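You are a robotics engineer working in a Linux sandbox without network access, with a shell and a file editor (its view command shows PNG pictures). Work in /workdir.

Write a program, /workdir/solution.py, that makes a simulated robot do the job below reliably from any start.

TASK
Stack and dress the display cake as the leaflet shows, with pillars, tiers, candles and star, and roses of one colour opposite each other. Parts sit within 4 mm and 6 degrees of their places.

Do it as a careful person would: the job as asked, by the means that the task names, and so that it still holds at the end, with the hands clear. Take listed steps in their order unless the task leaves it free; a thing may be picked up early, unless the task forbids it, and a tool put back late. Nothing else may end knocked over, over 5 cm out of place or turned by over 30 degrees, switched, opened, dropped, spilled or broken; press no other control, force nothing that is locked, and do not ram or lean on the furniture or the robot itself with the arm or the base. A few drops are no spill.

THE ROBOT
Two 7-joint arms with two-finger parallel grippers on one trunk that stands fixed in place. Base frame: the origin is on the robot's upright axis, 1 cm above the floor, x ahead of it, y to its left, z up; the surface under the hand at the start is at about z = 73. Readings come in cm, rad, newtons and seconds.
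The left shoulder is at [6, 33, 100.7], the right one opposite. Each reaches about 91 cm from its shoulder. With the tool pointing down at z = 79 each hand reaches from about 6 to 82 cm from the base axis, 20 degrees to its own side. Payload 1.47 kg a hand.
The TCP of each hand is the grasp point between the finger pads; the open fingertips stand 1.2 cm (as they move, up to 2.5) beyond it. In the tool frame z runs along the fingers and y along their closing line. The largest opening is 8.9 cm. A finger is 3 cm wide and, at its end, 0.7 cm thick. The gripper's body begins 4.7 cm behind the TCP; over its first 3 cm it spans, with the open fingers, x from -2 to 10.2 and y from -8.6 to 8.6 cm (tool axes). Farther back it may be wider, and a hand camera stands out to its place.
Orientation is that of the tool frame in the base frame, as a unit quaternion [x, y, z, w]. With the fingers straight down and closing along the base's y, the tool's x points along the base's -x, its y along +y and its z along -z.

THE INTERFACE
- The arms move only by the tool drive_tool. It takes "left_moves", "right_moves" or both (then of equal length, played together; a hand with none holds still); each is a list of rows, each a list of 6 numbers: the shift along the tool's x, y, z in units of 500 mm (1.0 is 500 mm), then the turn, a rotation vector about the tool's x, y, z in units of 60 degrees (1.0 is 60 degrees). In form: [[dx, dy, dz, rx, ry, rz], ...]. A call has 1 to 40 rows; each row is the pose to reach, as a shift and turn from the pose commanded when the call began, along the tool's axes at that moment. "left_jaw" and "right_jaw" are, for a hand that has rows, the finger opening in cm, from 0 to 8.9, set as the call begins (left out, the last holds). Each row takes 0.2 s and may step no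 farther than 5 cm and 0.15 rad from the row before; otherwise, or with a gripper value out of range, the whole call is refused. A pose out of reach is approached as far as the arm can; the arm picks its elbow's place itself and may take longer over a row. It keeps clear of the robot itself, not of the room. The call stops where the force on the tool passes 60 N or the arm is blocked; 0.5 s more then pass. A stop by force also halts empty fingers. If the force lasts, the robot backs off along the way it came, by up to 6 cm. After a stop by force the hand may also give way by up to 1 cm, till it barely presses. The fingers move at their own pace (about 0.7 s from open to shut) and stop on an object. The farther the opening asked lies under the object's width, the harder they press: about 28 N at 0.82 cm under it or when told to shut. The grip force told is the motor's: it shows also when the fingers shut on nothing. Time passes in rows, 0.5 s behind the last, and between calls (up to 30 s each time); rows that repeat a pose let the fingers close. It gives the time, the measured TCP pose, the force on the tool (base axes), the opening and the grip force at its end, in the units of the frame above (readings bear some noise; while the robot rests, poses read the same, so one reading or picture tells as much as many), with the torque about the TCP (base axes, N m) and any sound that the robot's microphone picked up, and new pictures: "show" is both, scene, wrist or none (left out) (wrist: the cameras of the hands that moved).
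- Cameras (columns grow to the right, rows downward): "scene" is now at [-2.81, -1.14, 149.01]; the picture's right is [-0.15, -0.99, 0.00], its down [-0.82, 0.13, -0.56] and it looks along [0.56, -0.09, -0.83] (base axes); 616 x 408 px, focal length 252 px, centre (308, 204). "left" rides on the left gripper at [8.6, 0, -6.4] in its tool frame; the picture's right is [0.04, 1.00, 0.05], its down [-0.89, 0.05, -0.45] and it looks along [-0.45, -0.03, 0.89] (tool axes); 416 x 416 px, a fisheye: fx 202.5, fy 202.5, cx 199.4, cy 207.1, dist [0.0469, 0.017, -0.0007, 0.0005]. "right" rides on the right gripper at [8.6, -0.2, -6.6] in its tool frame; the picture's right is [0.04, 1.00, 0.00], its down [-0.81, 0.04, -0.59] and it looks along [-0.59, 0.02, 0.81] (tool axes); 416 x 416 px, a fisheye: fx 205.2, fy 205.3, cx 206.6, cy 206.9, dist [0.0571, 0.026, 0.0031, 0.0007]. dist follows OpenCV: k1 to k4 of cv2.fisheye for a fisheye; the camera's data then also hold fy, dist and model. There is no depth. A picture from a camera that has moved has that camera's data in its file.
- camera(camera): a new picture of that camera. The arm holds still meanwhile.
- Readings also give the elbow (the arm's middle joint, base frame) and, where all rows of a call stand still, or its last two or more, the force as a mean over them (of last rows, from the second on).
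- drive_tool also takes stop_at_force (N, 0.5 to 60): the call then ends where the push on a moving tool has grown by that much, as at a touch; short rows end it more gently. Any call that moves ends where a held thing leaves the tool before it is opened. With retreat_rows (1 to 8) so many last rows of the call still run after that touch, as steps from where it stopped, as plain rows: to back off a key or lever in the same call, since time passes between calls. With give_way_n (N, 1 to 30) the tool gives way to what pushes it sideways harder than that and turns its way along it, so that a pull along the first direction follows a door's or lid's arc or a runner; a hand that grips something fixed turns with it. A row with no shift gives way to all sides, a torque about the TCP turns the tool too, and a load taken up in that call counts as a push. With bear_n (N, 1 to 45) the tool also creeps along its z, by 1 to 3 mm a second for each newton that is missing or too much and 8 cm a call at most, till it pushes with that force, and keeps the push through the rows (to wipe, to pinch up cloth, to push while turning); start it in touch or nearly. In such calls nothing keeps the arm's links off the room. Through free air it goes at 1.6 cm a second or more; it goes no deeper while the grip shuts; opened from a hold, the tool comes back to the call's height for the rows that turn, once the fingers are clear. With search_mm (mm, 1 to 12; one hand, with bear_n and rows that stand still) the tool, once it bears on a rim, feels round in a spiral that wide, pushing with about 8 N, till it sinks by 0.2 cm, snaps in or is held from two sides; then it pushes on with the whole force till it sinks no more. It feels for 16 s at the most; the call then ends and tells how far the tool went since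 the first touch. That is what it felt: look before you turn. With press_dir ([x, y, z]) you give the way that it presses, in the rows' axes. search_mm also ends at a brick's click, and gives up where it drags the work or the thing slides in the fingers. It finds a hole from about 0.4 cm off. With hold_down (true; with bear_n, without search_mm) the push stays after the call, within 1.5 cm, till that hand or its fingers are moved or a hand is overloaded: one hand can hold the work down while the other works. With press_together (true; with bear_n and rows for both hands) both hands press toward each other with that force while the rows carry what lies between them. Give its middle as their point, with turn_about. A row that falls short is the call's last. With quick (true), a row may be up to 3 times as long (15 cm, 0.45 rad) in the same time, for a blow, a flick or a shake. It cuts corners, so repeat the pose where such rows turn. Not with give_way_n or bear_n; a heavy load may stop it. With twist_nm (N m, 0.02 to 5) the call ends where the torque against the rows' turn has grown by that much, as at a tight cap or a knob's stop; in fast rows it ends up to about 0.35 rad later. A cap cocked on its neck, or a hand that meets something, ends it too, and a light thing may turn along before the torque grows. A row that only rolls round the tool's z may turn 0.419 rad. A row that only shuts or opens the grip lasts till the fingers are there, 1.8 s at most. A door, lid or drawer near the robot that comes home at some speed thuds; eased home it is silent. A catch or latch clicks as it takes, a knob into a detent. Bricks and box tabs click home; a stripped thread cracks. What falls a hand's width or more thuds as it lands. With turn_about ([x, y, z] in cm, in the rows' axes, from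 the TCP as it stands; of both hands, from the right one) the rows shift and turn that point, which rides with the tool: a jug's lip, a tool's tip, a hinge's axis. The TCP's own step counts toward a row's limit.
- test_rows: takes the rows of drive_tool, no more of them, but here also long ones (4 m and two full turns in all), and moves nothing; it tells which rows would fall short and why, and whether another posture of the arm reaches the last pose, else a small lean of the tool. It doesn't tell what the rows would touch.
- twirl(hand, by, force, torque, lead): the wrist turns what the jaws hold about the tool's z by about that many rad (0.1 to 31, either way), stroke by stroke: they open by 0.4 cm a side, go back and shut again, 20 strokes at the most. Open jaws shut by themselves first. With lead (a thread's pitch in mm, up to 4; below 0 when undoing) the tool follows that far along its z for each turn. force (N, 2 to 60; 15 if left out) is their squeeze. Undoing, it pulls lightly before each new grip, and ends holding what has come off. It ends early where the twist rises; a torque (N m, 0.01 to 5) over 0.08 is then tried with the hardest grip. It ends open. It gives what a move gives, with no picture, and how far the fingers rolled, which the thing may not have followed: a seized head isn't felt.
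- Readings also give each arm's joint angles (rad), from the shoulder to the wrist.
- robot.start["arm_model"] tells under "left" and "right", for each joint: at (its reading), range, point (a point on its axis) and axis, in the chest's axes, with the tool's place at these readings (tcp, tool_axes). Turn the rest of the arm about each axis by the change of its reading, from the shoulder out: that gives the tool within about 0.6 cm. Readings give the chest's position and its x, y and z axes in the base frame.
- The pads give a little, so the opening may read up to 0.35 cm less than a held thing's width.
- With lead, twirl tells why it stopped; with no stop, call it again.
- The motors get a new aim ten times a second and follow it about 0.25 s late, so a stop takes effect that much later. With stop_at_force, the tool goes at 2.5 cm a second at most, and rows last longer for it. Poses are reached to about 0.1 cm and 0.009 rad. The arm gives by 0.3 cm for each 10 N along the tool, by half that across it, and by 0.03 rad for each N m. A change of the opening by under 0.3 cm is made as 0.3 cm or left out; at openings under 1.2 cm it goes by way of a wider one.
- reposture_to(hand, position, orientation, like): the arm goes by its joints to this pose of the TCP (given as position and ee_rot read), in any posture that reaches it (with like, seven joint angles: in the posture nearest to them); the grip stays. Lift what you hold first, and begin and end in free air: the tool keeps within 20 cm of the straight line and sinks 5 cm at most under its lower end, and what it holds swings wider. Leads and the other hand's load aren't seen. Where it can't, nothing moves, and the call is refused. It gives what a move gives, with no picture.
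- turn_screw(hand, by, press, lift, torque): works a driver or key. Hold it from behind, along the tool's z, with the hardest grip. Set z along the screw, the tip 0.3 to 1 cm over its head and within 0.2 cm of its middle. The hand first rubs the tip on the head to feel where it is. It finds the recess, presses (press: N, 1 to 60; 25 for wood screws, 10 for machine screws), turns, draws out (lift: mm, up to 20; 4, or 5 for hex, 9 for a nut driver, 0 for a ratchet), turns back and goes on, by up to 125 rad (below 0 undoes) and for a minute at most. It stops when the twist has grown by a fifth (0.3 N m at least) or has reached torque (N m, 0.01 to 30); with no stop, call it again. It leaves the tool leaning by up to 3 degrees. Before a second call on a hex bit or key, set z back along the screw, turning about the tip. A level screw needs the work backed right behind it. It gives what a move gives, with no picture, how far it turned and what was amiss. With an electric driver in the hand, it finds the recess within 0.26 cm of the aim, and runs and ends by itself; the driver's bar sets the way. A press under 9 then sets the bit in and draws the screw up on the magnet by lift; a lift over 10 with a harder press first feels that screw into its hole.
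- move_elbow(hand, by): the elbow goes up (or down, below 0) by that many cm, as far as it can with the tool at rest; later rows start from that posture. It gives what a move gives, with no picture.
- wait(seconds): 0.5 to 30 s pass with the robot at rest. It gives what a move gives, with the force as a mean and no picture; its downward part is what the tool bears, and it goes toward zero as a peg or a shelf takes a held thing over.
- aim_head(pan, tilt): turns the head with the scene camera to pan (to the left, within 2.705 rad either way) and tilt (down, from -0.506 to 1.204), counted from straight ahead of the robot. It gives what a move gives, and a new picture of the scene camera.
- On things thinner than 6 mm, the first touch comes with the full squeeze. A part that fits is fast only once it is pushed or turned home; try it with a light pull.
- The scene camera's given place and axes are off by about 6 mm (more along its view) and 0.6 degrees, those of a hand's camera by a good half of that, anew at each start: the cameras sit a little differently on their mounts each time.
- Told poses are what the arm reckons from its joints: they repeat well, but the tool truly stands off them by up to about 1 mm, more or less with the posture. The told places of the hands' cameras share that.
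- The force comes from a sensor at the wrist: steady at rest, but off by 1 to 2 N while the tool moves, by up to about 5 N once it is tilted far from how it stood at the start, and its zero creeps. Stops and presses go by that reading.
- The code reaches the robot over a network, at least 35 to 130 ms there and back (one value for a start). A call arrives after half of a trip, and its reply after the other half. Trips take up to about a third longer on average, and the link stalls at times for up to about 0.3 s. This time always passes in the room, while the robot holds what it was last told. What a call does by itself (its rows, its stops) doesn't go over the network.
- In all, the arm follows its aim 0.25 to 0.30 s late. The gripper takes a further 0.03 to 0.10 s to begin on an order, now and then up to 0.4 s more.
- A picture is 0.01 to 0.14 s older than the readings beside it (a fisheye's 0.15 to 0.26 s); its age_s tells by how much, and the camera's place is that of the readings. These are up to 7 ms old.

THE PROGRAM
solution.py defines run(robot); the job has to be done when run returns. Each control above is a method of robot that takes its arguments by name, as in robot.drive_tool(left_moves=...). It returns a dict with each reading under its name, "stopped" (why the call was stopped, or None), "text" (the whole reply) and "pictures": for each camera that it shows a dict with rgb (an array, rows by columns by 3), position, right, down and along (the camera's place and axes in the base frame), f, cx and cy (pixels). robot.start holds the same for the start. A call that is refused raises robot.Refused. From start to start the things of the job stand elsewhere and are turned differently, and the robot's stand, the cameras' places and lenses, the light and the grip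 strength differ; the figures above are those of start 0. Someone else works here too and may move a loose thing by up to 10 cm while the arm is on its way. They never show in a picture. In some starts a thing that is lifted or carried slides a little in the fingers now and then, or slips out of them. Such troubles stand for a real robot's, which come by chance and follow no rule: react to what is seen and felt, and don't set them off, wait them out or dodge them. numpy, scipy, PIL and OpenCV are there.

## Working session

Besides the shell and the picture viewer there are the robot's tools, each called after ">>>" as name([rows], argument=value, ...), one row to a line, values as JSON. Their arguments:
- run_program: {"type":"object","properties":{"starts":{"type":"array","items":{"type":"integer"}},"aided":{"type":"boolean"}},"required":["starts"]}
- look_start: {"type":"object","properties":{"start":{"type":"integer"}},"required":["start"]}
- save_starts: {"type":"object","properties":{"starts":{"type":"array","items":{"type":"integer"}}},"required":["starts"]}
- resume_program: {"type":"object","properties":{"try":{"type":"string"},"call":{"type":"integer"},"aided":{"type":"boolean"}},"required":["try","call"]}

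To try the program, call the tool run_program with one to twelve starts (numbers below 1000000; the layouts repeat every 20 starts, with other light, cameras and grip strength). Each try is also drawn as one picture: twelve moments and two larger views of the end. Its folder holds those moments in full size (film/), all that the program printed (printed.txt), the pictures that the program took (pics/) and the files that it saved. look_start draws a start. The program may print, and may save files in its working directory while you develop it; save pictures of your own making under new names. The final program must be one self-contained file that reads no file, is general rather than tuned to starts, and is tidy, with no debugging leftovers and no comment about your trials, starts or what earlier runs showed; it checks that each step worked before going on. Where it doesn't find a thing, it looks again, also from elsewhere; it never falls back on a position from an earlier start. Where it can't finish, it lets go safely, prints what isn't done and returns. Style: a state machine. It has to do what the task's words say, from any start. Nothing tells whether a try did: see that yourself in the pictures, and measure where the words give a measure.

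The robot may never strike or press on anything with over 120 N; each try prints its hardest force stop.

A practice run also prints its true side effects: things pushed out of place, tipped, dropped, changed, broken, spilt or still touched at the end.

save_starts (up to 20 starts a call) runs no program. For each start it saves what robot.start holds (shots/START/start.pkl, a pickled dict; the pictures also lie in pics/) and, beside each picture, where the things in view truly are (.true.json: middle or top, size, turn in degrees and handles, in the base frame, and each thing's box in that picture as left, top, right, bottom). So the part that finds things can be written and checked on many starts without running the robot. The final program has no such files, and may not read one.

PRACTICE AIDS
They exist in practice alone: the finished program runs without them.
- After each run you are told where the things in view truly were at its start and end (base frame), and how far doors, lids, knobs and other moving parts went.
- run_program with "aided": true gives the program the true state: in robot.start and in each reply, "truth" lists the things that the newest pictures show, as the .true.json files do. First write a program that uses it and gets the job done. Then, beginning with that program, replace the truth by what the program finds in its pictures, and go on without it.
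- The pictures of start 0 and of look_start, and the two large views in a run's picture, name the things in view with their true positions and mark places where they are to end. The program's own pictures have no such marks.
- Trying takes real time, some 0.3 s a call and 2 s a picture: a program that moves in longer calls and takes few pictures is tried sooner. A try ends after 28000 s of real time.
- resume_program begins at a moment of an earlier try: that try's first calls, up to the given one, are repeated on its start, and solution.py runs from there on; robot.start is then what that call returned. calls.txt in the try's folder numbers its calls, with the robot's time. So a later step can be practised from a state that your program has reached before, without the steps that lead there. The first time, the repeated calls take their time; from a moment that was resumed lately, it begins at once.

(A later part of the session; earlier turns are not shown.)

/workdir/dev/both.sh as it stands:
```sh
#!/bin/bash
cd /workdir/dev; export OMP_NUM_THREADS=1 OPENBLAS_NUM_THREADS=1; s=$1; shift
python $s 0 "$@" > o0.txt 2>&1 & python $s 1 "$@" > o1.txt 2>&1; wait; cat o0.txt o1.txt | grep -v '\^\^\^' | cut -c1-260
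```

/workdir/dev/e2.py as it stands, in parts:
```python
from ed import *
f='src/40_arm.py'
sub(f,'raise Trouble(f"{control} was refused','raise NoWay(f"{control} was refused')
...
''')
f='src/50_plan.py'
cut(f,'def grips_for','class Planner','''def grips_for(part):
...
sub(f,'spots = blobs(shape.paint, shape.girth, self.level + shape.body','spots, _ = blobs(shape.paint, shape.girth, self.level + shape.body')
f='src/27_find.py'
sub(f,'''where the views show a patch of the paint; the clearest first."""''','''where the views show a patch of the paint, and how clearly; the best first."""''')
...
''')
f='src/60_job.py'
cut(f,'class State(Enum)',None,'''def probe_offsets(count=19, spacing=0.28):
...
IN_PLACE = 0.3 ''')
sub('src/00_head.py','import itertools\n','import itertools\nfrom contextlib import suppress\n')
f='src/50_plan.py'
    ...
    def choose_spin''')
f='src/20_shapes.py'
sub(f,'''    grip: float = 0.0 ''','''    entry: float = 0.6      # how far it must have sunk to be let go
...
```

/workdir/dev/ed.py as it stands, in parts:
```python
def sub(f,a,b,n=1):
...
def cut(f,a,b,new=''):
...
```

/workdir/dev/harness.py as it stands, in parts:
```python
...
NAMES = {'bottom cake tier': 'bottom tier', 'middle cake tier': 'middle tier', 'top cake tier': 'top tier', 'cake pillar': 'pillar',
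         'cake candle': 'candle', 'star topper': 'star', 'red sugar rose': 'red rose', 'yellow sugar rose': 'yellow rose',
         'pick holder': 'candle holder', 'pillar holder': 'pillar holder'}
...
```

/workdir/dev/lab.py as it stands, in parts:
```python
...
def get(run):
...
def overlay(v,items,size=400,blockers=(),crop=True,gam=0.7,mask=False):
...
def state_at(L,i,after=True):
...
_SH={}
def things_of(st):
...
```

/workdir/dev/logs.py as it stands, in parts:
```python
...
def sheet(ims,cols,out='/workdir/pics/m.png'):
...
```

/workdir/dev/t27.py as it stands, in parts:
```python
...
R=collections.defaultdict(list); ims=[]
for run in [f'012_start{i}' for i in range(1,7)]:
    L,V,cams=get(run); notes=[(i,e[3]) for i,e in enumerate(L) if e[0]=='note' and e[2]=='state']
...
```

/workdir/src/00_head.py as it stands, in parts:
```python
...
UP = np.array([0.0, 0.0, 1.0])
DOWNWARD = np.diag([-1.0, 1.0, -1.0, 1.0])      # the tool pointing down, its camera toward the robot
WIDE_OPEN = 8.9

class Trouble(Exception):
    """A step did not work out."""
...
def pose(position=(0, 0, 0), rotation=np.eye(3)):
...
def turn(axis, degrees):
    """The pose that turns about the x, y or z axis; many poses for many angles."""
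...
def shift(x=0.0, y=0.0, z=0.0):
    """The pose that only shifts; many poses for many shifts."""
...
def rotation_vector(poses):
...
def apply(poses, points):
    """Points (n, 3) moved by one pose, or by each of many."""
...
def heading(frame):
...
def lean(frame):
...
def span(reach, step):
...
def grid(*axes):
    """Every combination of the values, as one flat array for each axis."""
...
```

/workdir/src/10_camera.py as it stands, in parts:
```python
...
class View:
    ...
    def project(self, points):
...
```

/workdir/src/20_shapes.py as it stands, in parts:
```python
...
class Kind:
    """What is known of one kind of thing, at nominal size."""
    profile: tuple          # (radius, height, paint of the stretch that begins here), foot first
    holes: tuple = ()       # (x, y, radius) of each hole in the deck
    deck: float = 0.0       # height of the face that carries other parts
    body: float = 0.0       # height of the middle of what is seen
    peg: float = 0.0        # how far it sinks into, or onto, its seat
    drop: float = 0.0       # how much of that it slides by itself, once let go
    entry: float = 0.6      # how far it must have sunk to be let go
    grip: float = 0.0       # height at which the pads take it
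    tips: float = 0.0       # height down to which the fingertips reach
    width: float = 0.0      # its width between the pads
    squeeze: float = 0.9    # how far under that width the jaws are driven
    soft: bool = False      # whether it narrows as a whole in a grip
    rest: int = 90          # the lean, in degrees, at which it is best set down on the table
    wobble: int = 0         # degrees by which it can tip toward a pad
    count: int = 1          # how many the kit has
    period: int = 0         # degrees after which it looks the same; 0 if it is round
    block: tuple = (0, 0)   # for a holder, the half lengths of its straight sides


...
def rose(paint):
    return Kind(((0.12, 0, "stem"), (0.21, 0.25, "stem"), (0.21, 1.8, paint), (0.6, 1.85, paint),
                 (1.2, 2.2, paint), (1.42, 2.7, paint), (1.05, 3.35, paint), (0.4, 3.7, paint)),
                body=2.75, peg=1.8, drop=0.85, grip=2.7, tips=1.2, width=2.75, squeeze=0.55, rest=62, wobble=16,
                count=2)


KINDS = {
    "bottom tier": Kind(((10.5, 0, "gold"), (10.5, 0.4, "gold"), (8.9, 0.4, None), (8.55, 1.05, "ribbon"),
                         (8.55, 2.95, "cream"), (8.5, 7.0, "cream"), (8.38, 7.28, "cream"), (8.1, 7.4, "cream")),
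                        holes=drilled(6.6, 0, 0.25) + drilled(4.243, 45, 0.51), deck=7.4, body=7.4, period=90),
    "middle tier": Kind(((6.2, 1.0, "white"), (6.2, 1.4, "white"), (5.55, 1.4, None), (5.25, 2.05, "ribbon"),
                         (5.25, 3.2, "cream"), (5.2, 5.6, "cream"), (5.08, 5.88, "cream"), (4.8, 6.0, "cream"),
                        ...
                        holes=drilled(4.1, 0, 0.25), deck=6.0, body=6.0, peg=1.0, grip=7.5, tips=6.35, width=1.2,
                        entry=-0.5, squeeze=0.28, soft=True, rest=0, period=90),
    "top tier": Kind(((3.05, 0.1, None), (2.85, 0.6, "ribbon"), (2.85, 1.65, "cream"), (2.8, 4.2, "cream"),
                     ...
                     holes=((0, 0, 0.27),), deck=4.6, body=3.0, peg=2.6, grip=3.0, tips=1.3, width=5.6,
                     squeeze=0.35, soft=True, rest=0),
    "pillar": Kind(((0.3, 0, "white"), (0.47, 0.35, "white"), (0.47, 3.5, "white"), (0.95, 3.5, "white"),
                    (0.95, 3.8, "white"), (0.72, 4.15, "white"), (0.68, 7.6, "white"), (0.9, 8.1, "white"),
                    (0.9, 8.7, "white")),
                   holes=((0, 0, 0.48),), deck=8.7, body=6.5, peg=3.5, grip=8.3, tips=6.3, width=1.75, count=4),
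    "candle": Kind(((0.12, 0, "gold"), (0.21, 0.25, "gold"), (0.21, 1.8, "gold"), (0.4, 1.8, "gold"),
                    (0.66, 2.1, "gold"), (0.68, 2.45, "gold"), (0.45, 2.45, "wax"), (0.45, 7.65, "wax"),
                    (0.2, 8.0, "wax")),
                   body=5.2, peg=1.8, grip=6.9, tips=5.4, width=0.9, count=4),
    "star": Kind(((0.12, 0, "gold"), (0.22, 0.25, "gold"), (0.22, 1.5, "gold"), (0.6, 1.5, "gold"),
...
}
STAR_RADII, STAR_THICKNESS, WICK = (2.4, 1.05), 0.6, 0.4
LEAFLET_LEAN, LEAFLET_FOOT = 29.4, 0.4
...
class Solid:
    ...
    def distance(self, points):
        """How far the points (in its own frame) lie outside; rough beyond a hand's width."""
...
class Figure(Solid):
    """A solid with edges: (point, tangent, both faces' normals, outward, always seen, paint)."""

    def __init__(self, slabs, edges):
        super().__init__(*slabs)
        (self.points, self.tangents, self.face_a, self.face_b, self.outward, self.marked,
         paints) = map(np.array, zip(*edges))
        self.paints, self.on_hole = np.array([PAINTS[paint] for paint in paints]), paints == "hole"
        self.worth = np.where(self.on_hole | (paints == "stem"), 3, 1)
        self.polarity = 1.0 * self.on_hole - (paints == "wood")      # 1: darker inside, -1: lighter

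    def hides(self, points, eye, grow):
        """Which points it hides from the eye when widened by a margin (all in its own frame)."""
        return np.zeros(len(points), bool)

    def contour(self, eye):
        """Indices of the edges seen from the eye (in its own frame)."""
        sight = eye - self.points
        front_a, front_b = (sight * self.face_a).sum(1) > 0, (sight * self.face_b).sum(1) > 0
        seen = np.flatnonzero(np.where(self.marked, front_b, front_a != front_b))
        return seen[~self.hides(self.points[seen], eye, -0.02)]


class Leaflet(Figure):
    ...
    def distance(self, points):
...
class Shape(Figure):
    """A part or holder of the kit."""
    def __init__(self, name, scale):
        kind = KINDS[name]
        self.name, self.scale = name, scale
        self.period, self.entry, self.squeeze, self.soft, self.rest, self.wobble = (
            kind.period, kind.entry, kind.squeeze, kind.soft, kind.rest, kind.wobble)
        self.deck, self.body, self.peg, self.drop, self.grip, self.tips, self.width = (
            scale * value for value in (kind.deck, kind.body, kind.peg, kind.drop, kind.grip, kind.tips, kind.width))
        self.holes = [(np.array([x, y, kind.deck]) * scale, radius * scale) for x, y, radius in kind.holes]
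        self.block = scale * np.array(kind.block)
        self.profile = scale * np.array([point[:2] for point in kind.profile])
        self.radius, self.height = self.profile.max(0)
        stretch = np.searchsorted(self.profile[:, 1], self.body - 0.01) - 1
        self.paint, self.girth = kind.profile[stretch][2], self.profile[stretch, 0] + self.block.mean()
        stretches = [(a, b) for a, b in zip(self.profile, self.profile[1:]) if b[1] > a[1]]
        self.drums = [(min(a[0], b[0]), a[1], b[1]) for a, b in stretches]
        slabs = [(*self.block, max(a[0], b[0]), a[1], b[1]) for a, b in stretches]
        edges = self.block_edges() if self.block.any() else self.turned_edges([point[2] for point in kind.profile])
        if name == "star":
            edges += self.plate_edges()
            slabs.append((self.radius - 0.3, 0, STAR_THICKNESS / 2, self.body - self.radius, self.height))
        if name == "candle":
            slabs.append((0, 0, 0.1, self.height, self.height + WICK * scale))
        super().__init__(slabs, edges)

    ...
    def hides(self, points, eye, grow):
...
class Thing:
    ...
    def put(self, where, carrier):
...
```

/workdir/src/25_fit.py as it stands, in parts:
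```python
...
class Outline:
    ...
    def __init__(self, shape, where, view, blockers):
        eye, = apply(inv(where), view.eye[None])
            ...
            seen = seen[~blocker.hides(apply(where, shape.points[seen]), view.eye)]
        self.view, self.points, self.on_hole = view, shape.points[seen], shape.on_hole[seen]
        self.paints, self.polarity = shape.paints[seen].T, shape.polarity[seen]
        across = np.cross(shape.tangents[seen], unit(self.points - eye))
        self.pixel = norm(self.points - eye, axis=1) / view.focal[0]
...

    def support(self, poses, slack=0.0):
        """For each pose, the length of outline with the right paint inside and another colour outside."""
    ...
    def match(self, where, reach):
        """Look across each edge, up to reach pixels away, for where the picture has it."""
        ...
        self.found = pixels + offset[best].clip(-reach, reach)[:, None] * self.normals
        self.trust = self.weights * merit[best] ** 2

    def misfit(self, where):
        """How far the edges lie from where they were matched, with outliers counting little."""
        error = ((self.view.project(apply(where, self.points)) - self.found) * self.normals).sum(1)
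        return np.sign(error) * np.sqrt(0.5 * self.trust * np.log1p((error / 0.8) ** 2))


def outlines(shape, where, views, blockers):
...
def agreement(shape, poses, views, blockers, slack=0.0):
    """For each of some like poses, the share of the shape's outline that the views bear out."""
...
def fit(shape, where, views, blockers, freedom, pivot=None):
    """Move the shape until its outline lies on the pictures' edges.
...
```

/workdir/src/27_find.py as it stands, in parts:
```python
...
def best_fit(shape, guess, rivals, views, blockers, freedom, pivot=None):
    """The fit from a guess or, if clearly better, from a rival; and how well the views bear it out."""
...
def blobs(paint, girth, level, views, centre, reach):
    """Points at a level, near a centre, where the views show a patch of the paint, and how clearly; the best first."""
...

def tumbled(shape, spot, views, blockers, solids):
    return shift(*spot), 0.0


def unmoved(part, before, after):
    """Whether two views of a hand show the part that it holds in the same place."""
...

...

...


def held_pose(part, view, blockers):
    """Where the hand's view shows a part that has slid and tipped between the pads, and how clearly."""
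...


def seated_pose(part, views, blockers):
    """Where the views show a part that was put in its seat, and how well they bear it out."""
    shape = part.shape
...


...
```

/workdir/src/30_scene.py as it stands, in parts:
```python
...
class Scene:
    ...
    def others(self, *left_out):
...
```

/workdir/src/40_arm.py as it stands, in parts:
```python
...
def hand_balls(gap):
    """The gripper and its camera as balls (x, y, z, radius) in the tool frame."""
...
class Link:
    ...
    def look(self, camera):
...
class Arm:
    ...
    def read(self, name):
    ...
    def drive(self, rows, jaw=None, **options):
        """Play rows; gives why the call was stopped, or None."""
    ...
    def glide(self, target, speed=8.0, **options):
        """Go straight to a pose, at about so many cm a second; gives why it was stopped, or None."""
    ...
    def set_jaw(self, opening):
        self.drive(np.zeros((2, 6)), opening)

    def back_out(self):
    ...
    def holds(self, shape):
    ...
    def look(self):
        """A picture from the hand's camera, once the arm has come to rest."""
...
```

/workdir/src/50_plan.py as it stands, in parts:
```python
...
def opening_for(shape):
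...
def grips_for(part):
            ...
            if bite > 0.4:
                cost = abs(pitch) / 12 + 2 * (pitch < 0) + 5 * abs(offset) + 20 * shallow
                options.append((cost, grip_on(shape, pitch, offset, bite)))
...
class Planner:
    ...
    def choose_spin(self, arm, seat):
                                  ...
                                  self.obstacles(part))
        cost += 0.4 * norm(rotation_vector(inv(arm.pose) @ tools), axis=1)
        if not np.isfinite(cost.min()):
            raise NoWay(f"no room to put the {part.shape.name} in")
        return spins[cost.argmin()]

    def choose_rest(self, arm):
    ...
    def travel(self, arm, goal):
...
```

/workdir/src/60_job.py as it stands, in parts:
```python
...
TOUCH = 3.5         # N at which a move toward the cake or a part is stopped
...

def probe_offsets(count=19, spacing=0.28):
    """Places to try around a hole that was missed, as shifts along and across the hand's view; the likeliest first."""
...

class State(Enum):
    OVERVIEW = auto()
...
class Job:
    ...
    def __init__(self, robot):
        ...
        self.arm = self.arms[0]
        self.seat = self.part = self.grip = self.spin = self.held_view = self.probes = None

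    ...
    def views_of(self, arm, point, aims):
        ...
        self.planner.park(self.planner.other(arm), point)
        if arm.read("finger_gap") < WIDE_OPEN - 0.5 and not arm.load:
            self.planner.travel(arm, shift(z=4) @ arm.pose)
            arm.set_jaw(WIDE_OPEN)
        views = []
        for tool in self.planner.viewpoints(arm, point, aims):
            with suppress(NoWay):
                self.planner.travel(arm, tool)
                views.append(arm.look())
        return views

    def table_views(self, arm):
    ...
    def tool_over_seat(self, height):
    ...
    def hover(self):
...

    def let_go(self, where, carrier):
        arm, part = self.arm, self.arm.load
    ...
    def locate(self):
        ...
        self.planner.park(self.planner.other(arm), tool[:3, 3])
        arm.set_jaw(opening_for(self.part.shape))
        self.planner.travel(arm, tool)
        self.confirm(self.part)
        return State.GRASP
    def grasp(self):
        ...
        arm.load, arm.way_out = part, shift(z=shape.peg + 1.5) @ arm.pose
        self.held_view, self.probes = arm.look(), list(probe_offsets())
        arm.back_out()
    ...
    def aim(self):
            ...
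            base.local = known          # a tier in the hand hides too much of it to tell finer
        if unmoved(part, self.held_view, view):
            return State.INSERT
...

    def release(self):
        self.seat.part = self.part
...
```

View /workdir/pics/m.png

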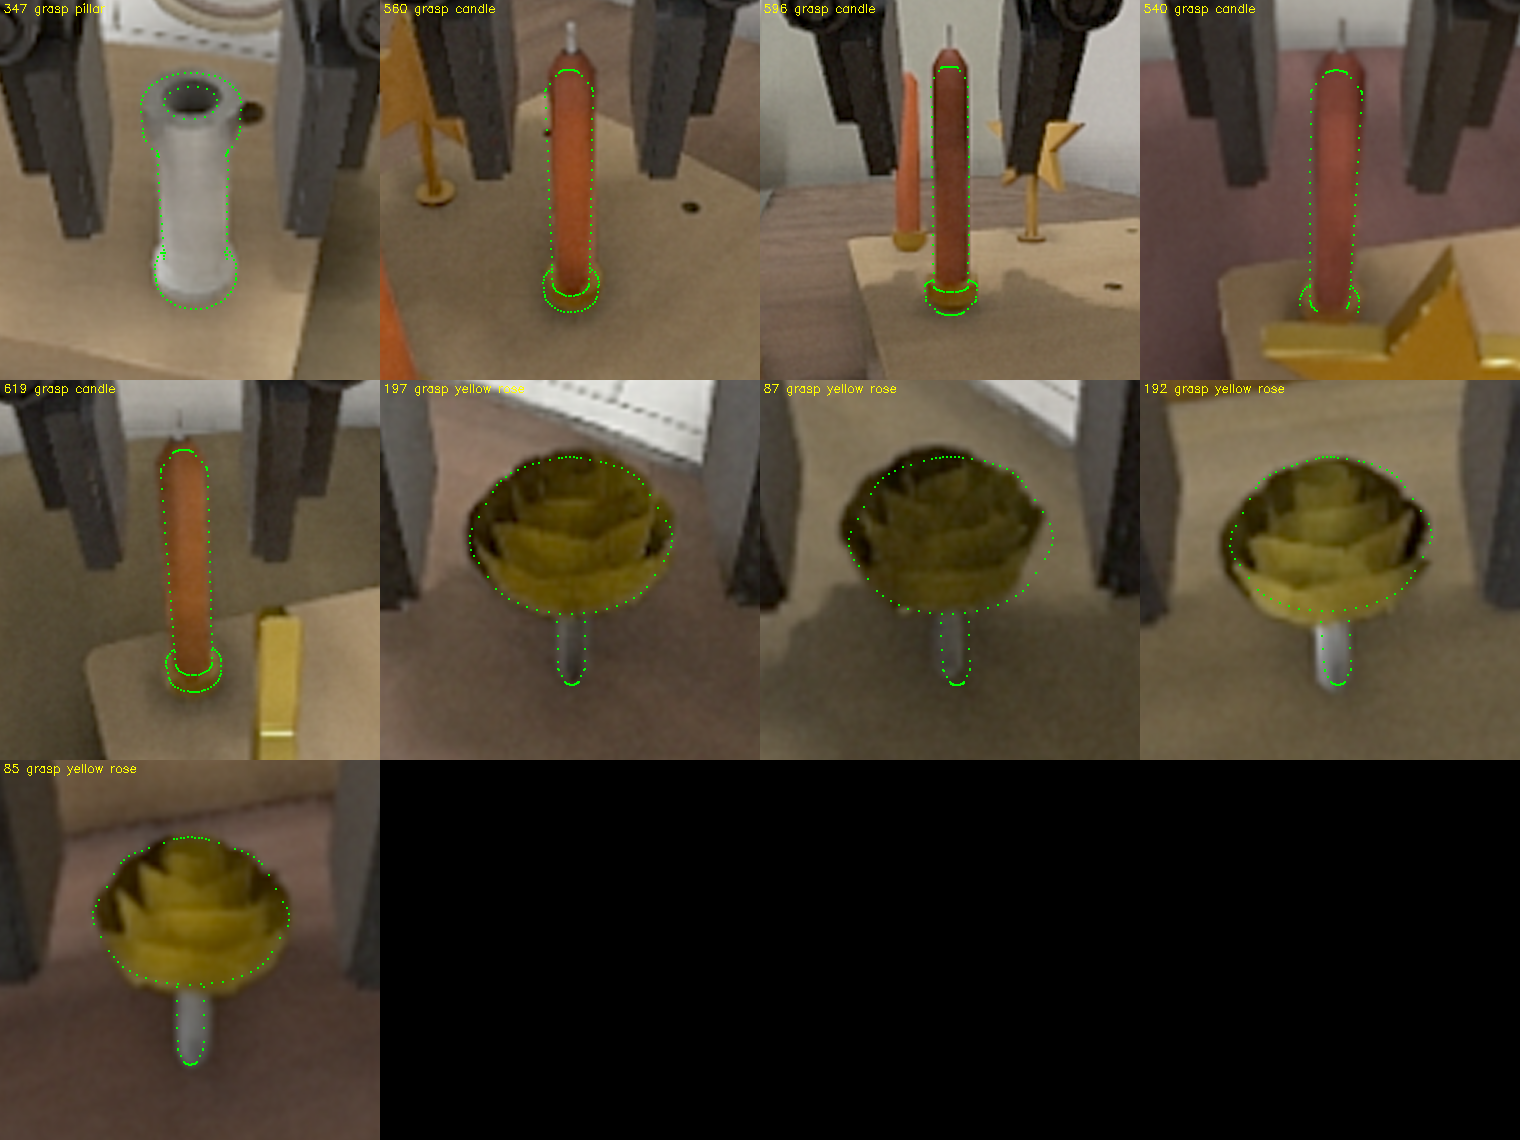

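```bash
cd /workdir/dev; cat > t28.py <<'E'
from lab import *
import dataclasses
name=['candle','rose'][int(sys.argv[1])] if len(sys.argv)<3 else sys.argv[2+int(sys.argv[1])]
D=[]
for run in [f'012_start{i}' for i in range(1,7)]:
    L,V,cams=get(run); notes=[(i,e[3]) for i,e in enumerate(L) if e[0]=='note' and e[2]=='state']
    for k,(i,st) in enumerate(notes):
        if st['state']=='GRASP' and st['next']=='CARRY':
            T,p=things_of(notes[k-2][1])
            if name not in p.shape.name: continue
            vs=[x for x in V if x.i<i][-3:-1]; B=[t for t in T if t is not p and norm(t.middle-p.middle)<16]
            t=min([t for t in vs[0].truth if NAMES.get(t['name'])==p.shape.name],key=lambda t:norm(np.array(t['centre'])-p.middle))
            P=shift(*t['centre'][:2],p.pose[2,3])@turn('z',heading(vs[1].tool@turn('z',90))-90)
            D.append((p.shape.name,st['scale'],fit(p.shape,P,vs,B,np.array([0,.1,0,0,0,0])),vs,B))
    del L,V
base={n:KINDS[n] for n in KINDS}
def prof(n,x):
    P=[list(q) for q in base[n].profile]
    if name=='candle':
        P[3][0]=x[0];P[4][:2]=x[1:3];P[5][:2]=x[3:5];P[6][:2]=x[5],x[4];P[7][:2]=x[5],x[6];P[8][:2]=x[7:9]
    elif name=='pillar':
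        P[3][0]=P[4][0]=x[0];P[4][1]=x[1];P[5][:2]=x[2:4];P[6][:2]=x[4:6];P[7][:2]=x[6:8];P[8][:2]=x[6],x[8]
    else:
        for j in range(3,8): P[j][:2]=x[2*j-6:2*j-4]
    return tuple(map(tuple,P))
def score(x):
    S={}; tot=0
    for n,k,P,vs,B in D:
        if (n,k) not in S: KINDS[n]=dataclasses.replace(base[n],profile=prof(n,x)); S[n,k]=Shape(n,k)
        os_=outlines(S[n,k],P,vs,B); w=0;s=0
        for o in os_:
            o.match(P,2.5); e=((o.view.project(apply(P,o.points))-o.found)*o.normals).sum(1); s+=(np.sqrt(o.trust*o.weights)*np.exp(-(e/1.0)**2)).sum(); w+=o.weights.sum()
        tot+=s/w
    return tot/len(D)
x=np.array({'candle':[.4,.66,2.1,.68,2.45,.45,7.9,.2,8.35],'rose':[.6,1.85,1.2,2.2,1.42,2.7,1.05,3.35,.4,3.7],'pillar':[.95,3.8,.72,4.15,.68,7.6,.9,8.1,8.7]}[name]); b=score(x); print(len(D),b)
for step in(.08,.08,.04,.04,.02):
    for j in range(len(x)):
        for sg in(1,-1):
            y=x.copy(); y[j]+=sg*step
            if name=='rose' and y[1]<1.8: continue
            s=score(y)
            if s>b+0.0007: x,b=y,s; break
    print(x,round(b,3),flush=True)
E
./both.sh t28.py; ./both.sh t28.py pillar pillar | head -6
```

```text
20 0.5707862261071569
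[0.4  0.66 2.1  0.68 2.53 0.45 7.98 0.2  8.35] 0.583
[0.4  0.66 2.1  0.68 2.61 0.45 7.98 0.2  8.35] 0.587
[0.4  0.66 2.06 0.68 2.61 0.45 7.98 0.24 8.35] 0.589
[0.4  0.66 2.06 0.68 2.61 0.45 7.98 0.24 8.35] 0.589
[0.4  0.66 2.06 0.68 2.61 0.45 8.   0.24 8.35] 0.59
24 0.48106253403492394
[0.68 1.85 1.28 2.2  1.42 2.78 1.05 3.35 0.48 3.7 ] 0.506
[0.68 1.85 1.28 2.2  1.42 2.86 1.05 3.35 0.48 3.7 ] 0.511
[0.68 1.85 1.28 2.16 1.42 2.86 1.05 3.35 0.48 3.7 ] 0.513
[0.68 1.85 1.24 2.12 1.42 2.86 1.05 3.35 0.48 3.7 ] 0.517
[0.68 1.85 1.22 2.12 1.44 2.86 1.05 3.35 0.48 3.7 ] 0.521
24 0.5881915685221925
[0.95 3.88 0.8  4.23 0.76 7.52 0.9  8.18 8.7 ] 0.647
[0.95 3.88 0.8  4.31 0.76 7.52 0.9  8.18 8.7 ] 0.651
[0.95 3.88 0.8  4.35 0.72 7.48 0.9  8.18 8.7 ] 0.656
[0.95 3.88 0.8  4.39 0.72 7.44 0.9  8.18 8.7 ] 0.658
[0.95 3.88 0.8  4.39 0.72 7.42 0.9  8.18 8.7 ] 0.659
```

```bash
cd /workdir/dev; cat > e3.py <<'E'
from ed import *
f='src/20_shapes.py'
sub(f,'''(0.6, 1.85, paint),
                 (1.2, 2.2, paint), (1.42, 2.7, paint), (1.05, 3.35, paint), (0.4, 3.7, paint)),''','''(0.68, 1.85, paint),
                 (1.22, 2.14, paint), (1.43, 2.82, paint), (1.05, 3.35, paint), (0.48, 3.7, paint)),''')
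sub(f,'drop=0.85','drop=1.05')
sub(f,'''(0.95, 3.8, "white"), (0.72, 4.15, "white"), (0.68, 7.6, "white"), (0.9, 8.1, "white"),''','''(0.95, 3.88, "white"), (0.79, 4.35, "white"), (0.71, 7.5, "white"), (0.9, 8.18, "white"),''')
sub(f,'''(0.66, 2.1, "gold"), (0.68, 2.45, "gold"), (0.45, 2.45, "wax"), (0.45, 7.65, "wax"),
                    (0.2, 8.0, "wax")),
                   body=5.2, peg=1.8, grip=6.9, tips=5.4,''','''(0.66, 2.08, "gold"), (0.68, 2.58, "gold"), (0.45, 2.58, "wax"), (0.45, 8.0, "wax"),
                    (0.22, 8.35, "wax")),
                   body=5.2, peg=1.8, grip=6.9, tips=5.6,''')
sub(f,'(2.4, 1.05), 0.6, 0.4','(2.4, 1.05), 0.6, 0.6')
sub(f,'''    entry: float = 0.6 ''','''    catch: float = 0.18     # how far apart the tries lie when its hole is felt for
    entry: float = 0.6 ''')
sub(f,'''self.period, self.entry, self.squeeze, self.soft, self.rest, self.wobble = (
            kind.period, kind.entry,''','''self.period, self.catch, self.entry, self.squeeze, self.soft, self.rest, self.wobble = (
            kind.period, kind.catch, kind.entry,''')
sub(f,'entry=-0.5,','catch=0.3, entry=-0.5,')
sub(f,'squeeze=0.35, soft=True','catch=0.3, squeeze=0.35, soft=True')
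sub(f,'tips=6.3, width=1.75, count=4),','tips=6.3, width=1.75,\n                   catch=0.28, count=4),')
f='src/25_fit.py'
sub(f,'''        self.view, self.points, self.on_hole = view, shape.points[seen], shape.on_hole[seen]
''','''        self.view, self.points, self.on_hole = view, shape.points[seen], shape.on_hole[seen]
        self.on_rim = shape.turned & ~self.on_hole
''')
sub(f,'''    def misfit(self, where):
        """How far the edges lie from where they were matched, with outliers counting little."""
        error = ((self.view.project(apply(where, self.points)) - self.found) * self.normals).sum(1)
''','''    def misfit(self, where):
        """How far the edges lie from where they were matched, with outliers counting little."""
        unspun = where @ turn("z", heading(inv(where) @ self.matched_at))       # rims tell nothing of the spin
        points = np.where(self.on_rim[:, None], apply(unspun, self.points), apply(where, self.points))
        error = ((self.view.project(points) - self.found) * self.normals).sum(1)
''')
sub(f,'''        self.trust = self.weights * merit[best] ** 2
''','''        self.trust, self.matched_at = self.weights * merit[best] ** 2, where
''')
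f='src/20_shapes.py'
sub(f,'''    """A solid with edges: (point, tangent, both faces' normals, outward, always seen, paint)."""
''','''    """A solid with edges: (point, tangent, both faces' normals, outward, always seen, paint)."""
    turned = False      # whether it is round but for its holes
''')
sub(f,'''        self.profile = scale''','''        self.turned = name != "star" and not self.block.any()
        self.profile = scale''')
f='src/27_find.py'
cut(f,'def tumbled','def unmoved','''def tumbled(shape, spot, views, blockers):
    """The pose of a part that lies anyhow near a spot, and how well the views bear it out."""
    def best_with_slack(attitudes, offsets, slack):
        options = []
        for attitude in attitudes:
            poses = attitude @ offsets @ shift(z=-shape.body)
            seen = outlines(shape, poses[len(poses) // 2], views, blockers)
            merits = sum((outline.support(poses, slack) - 0.25 * outline.weights.sum() for outline in seen),
                         np.zeros(len(poses)))
            options.append((merits.max(), poses[merits.argmax()] @ shift(z=shape.body)))
        return sorted(options, key=lambda option: -option[0])

    blockers = [thing for thing in blockers if thing.distance(spot[None])[0] < 10]
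    step, spins = 0.3 + 0.15 * shape.girth, (0, 45, 90, 135) if shape.name == "star" else (0,)
    across, along = span(0.8 + 0.4 * shape.girth, step), span(0.3 * shape.height, step)
    attitudes = [shift(*spot) @ turn("z", bearing) @ turn("y", tilt) @ turn("z", spin)
                 for tilt in range(0, 181, 18) for spin in spins
                 for bearing in np.linspace(0, 360, int(1 + 22 * np.sin(np.radians(tilt))), endpoint=False)]
    finalists = []
    for _, centre in best_with_slack(attitudes, shift(*grid(across, across, along)), 0.3)[:6]:
        for angle, way in ((8, 0.3), (4, 0.15)):
            tips = [centre @ turn("x", x) @ turn("y", y) for x, y in itertools.product(span(angle, angle), repeat=2)]
            _, centre = best_with_slack(tips, shift(*grid(span(way, way), span(way, way), span(4 * way, way))), way * 0.7)[0]
        freedom = np.array([0.3, 0.3, 0.3, 0.1, 0.1, 0.3 * (not shape.turned)])
        finalists.append(fit(shape, centre @ shift(z=-shape.body), views, blockers, freedom, centre) @ shift(z=shape.body))
    where = best_with_slack(finalists, shift([0.0]), 0)[0][1] @ shift(z=-shape.body)
    if shape.turned:
        where = where @ turn("z", np.degrees(np.arctan2(where[2, 1], where[2, 0])))
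    return where, agreement(shape, where[None], views, blockers)[0]


''')
cut(f,'def held_pose','def seated_pose','''def pad_frame(part):
    """An upright frame between the pads that hold the part, with y along their closing line."""
    return shift(*(part.pose @ shift(z=part.shape.grip))[:3, 3]) @ turn("z", heading(part.carrier.pose @ turn("z", 90)) - 90)


def trimmed_pose(part, view, blockers):
    """The pose of a held part, corrected along the closing line, which the hand's view shows best."""
    return fit(part.shape, part.pose, [view], blockers, np.array([0.05, 0.05, 0, 0.01, 0, 0]) * (0, 1, 0, 1, 0, 0), pad_frame(part))


def slid_pose(part, view, blockers):
    """Where the hand's view shows a part that has slid and tipped between the pads."""
    shape, pivot = part.shape, pad_frame(part)
    squash = np.diag([1, part.carrier.read("finger_gap") / shape.width if shape.soft else 1, 1, 1])
    held, (x, z), options = squash @ inv(pivot) @ part.pose, grid(span(0.9, 0.3), span(1.5, 0.15)), []
    for tilt, roll in itertools.product(span(30, 2), span(shape.wobble, 4)):
        poses = pivot @ shift(x, 0, z) @ turn("y", tilt) @ turn("x", roll) @ held
        scores = agreement(shape, poses, [view], blockers, 0.1) - 0.04 * np.hypot(2 * x, z) - 0.003 * np.hypot(tilt, roll)
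        options.append((scores.max(), poses[scores.argmax()]))
    rival = max(options, key=lambda option: option[0])[1]
    freedom = (0.05, 0.05, 0.1, 0.01 + np.radians(shape.wobble) / 2, 0.08, 0.05 * bool(shape.period))
    where, _ = best_fit(shape, pivot @ held, [rival], [view], blockers, freedom, pivot)
    return where @ inv(pivot @ held) @ part.pose


''')
sub(f,'np.array([0.05, 0.05, 0, 0.01, 0, 0]) * (0, 1, 0, 1, 0, 0)','np.array([0, 0.05, 0, 0.01, 0, 0])')
f='src/50_plan.py'
sub(f,'cost = abs(pitch) / 12 + 2 * (pitch < 0) + 5 * abs(offset) + 20 * shallow','cost = abs(pitch) / 8 + (pitch / 20) ** 2 + 2 * (pitch < 0) + 4 * abs(offset) + 20 * shallow')
sub(f,'''        cost += 0.4 * norm(rotation_vector(inv(arm.pose) @ tools), axis=1)
''','''        cost += 0.4 * norm(rotation_vector(inv(arm.pose) @ tools), axis=1)
        mouth = apply(seat.pose, (part.shape.peg + 0.3) * UP[None])
        cost += [2.0 * any(thing.hides(mouth, eye)[0] for thing in self.scene.others(part))
                 for eye, in apply(tools, HAND_EYE[None])]
''')
sub('src/00_head.py','WIDE_OPEN = 8.9','HAND_EYE = np.array([8.6, 0.0, -6.5])           # about where that camera sits on the tool\nWIDE_OPEN = 8.9')
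f='src/40_arm.py'
sub(f,'''        self.drive(np.zeros((2, 6)), opening)
''','''        if abs(opening - self.read("finger_gap")) > 0.2:
            self.drive(np.zeros((2, 6)), opening)
''')
f='src/60_job.py'
sub(f,'''        if arm.read("finger_gap") < WIDE_OPEN - 0.5 and not arm.load:
            self.planner.travel(arm, shift(z=4) @ arm.pose)
            arm.set_jaw(WIDE_OPEN)
''','')
sub(f,'''                self.planner.travel(arm, tool)
                views''','''                self.planner.travel(arm, tool)
                if not arm.load:
                    arm.set_jaw(WIDE_OPEN)
                views''')
sub(f,'''        arm.set_jaw(opening_for(self.part.shape))
        self.planner.travel(arm, tool)
''','''        arm.set_jaw(min(opening_for(self.part.shape), arm.read("finger_gap")))
        self.planner.travel(arm, tool)
        arm.set_jaw(opening_for(self.part.shape))
''')
cut(f,'def probe_offsets','class State','''def probe_offsets(spacing, count=31):
    """Places at which to feel for a hole, as shifts along and across the hand's view; the likeliest first."""
    along, across = grid(span(5, 1), span(3, 1))
    x, y = spacing * (along + across % 2 / 2), spacing * across * np.sqrt(0.75)
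    return list(shift(x, y)[np.argsort(np.hypot(x, 1.7 * y), kind="stable")[:count]])


''')
sub(f,'self.held_view, self.probes = arm.look(), list(probe_offsets())','self.held_view, self.probes, self.has_slid = arm.look(), probe_offsets(shape.catch), False')
sub(f,'self.held_view = self.probes = None','self.held_view = self.probes = self.has_slid = None')
cut(f,'        if unmoved(part','    def release','''        if not unmoved(part, self.held_view, view):
            known = part.local
            part.put(slid_pose(part, view, self.scene.others(part)), arm)
            self.held_view = view
            if norm(part.local - known) > 0.3:
                self.probes, self.has_slid = probe_offsets(part.shape.catch, len(self.probes)), True
                return State.CARRY
        elif not part.shape.soft:
            part.put(trimmed_pose(part, view, self.scene.others(part)), arm)
        return State.INSERT

    def insert(self):
        """Lower the part into its seat by touch; where it meets the rim, try a little beside."""
        arm, part, shape = self.arm, self.part, self.part.shape
        drop = self.free_drop()
        if drop > shape.peg - shape.entry:
            return State.SET_DOWN
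        offset = pad_frame(part) @ self.probes.pop(0) @ inv(pad_frame(part))
        arm.way_out = offset @ self.hover()
        arm.glide(arm.way_out, 3.0)
        legs = (shape.peg + 0.35 + 0.5 * self.has_slid, 1.5), (shape.peg - 0.5, 0.3), (drop + 0.2, 1.0), (drop, 0.3)
        for height, speed in legs:
            if arm.glide(offset @ self.tool_over_seat(max(height, drop)), speed, stop_at_force=TOUCH):
                break
        depth = shape.peg - (inv(self.seat.pose) @ part.pose)[2, 3]
        if depth > min(shape.entry * (1 + 0.7 * self.has_slid), shape.peg - drop - 0.2) or not arm.holds(shape):
            return State.RELEASE
        if self.has_slid or depth < -0.2:
            sight = part.pose[:3, 3] - apply(arm.pose, HAND_EYE[None])[0]
            part.put(shift(*(sight * (0.1 - depth) / max(-sight[2], 0.5 * norm(sight)))) @ part.pose, arm)
            self.has_slid = False       # the touch has told how far along the line of sight its foot is
        arm.back_out()
        if not self.probes:
            raise Trouble(f"the {shape.name} does not go in")
        return State.AIM

''')
sub(f,'''    def let_go(''','''    def free_drop(self):
        """How far over its seat the held part must be let go, lest the fingertips touch the cake."""
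        shape = self.part.shape
        tips = np.vstack([hand_balls(shape.width + 0.5)[:4] * (1, side, 1, 1) for side in (-1, 1)])
        lowest = (apply(inv(self.part.local), tips[:, :3])[:, 2] - tips[:, 3]).min()
        return max(shape.peg + 0.15 - lowest, 0) if shape.drop else 0

    def let_go(''')
E
python e3.py; cat > t29.py <<'E'
"tumbled on close views"
from lab import *
import os
jobs=[]
for run in sys.argv[2].split(','):
    L,V,cams=get(run); grp=[]
    for a,b in zip(V,V[1:]+[None]):
        if a.tag.startswith('close'):
            grp.append(a)
            if b is None or b.tag!=a.tag: jobs.append((run,state_at(L,a.i),grp)); grp=[]
ims=[]
for run,st,vs in jobs[int(sys.argv[1])::2]:
    T,_=things_of(st); name=vs[0].tag[6:]; sh=_SH[st['scale']][name] if '_SH' in globals() else Shape(name,st['scale'])
    ts=[t for v in vs for t in v.truth if NAMES.get(t['name'])==name and t['tilt']>8]
    if not ts: continue
    t=ts[0]; t0=time.time(); sp,_=blobs(sh.paint,sh.girth,t['foot_top_z'][0]+sh.girth,vs,t['centre'],5)
    P,s=tumbled(sh,sp[0],vs,T); print(run,name,len(vs),'spot',sp[0]-t['centre'],'err',(P@shift(z=sh.height/2))[:3,3]-t['centre'],lean(P).round(),t['tilt'],round(s,2),round(time.time()-t0))
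    ims+=[overlay(v,[(sh,P)],300,T) for v in vs[:2]]
if ims: logs.sheet(ims,4,f'/workdir/pics/m{sys.argv[1]}.png')
E
./both.sh t29.py 011_start7,012_start1,012_start6
```

```text
011_start7 red rose 4 spot [ 0.    0.   -0.71] err [ 0.    0.09 -0.04] 180.0 180 0.95 6
012_start6 candle 4 spot [-1.73 -3.02 -0.57] err [ 0.01 -0.01  0.14] 91.0 92 0.91 27
012_start1 candle 4 spot [ 1.74 -3.25 -0.47] err [ 0.01 -0.08  0.08] 91.0 92 0.84 25
```

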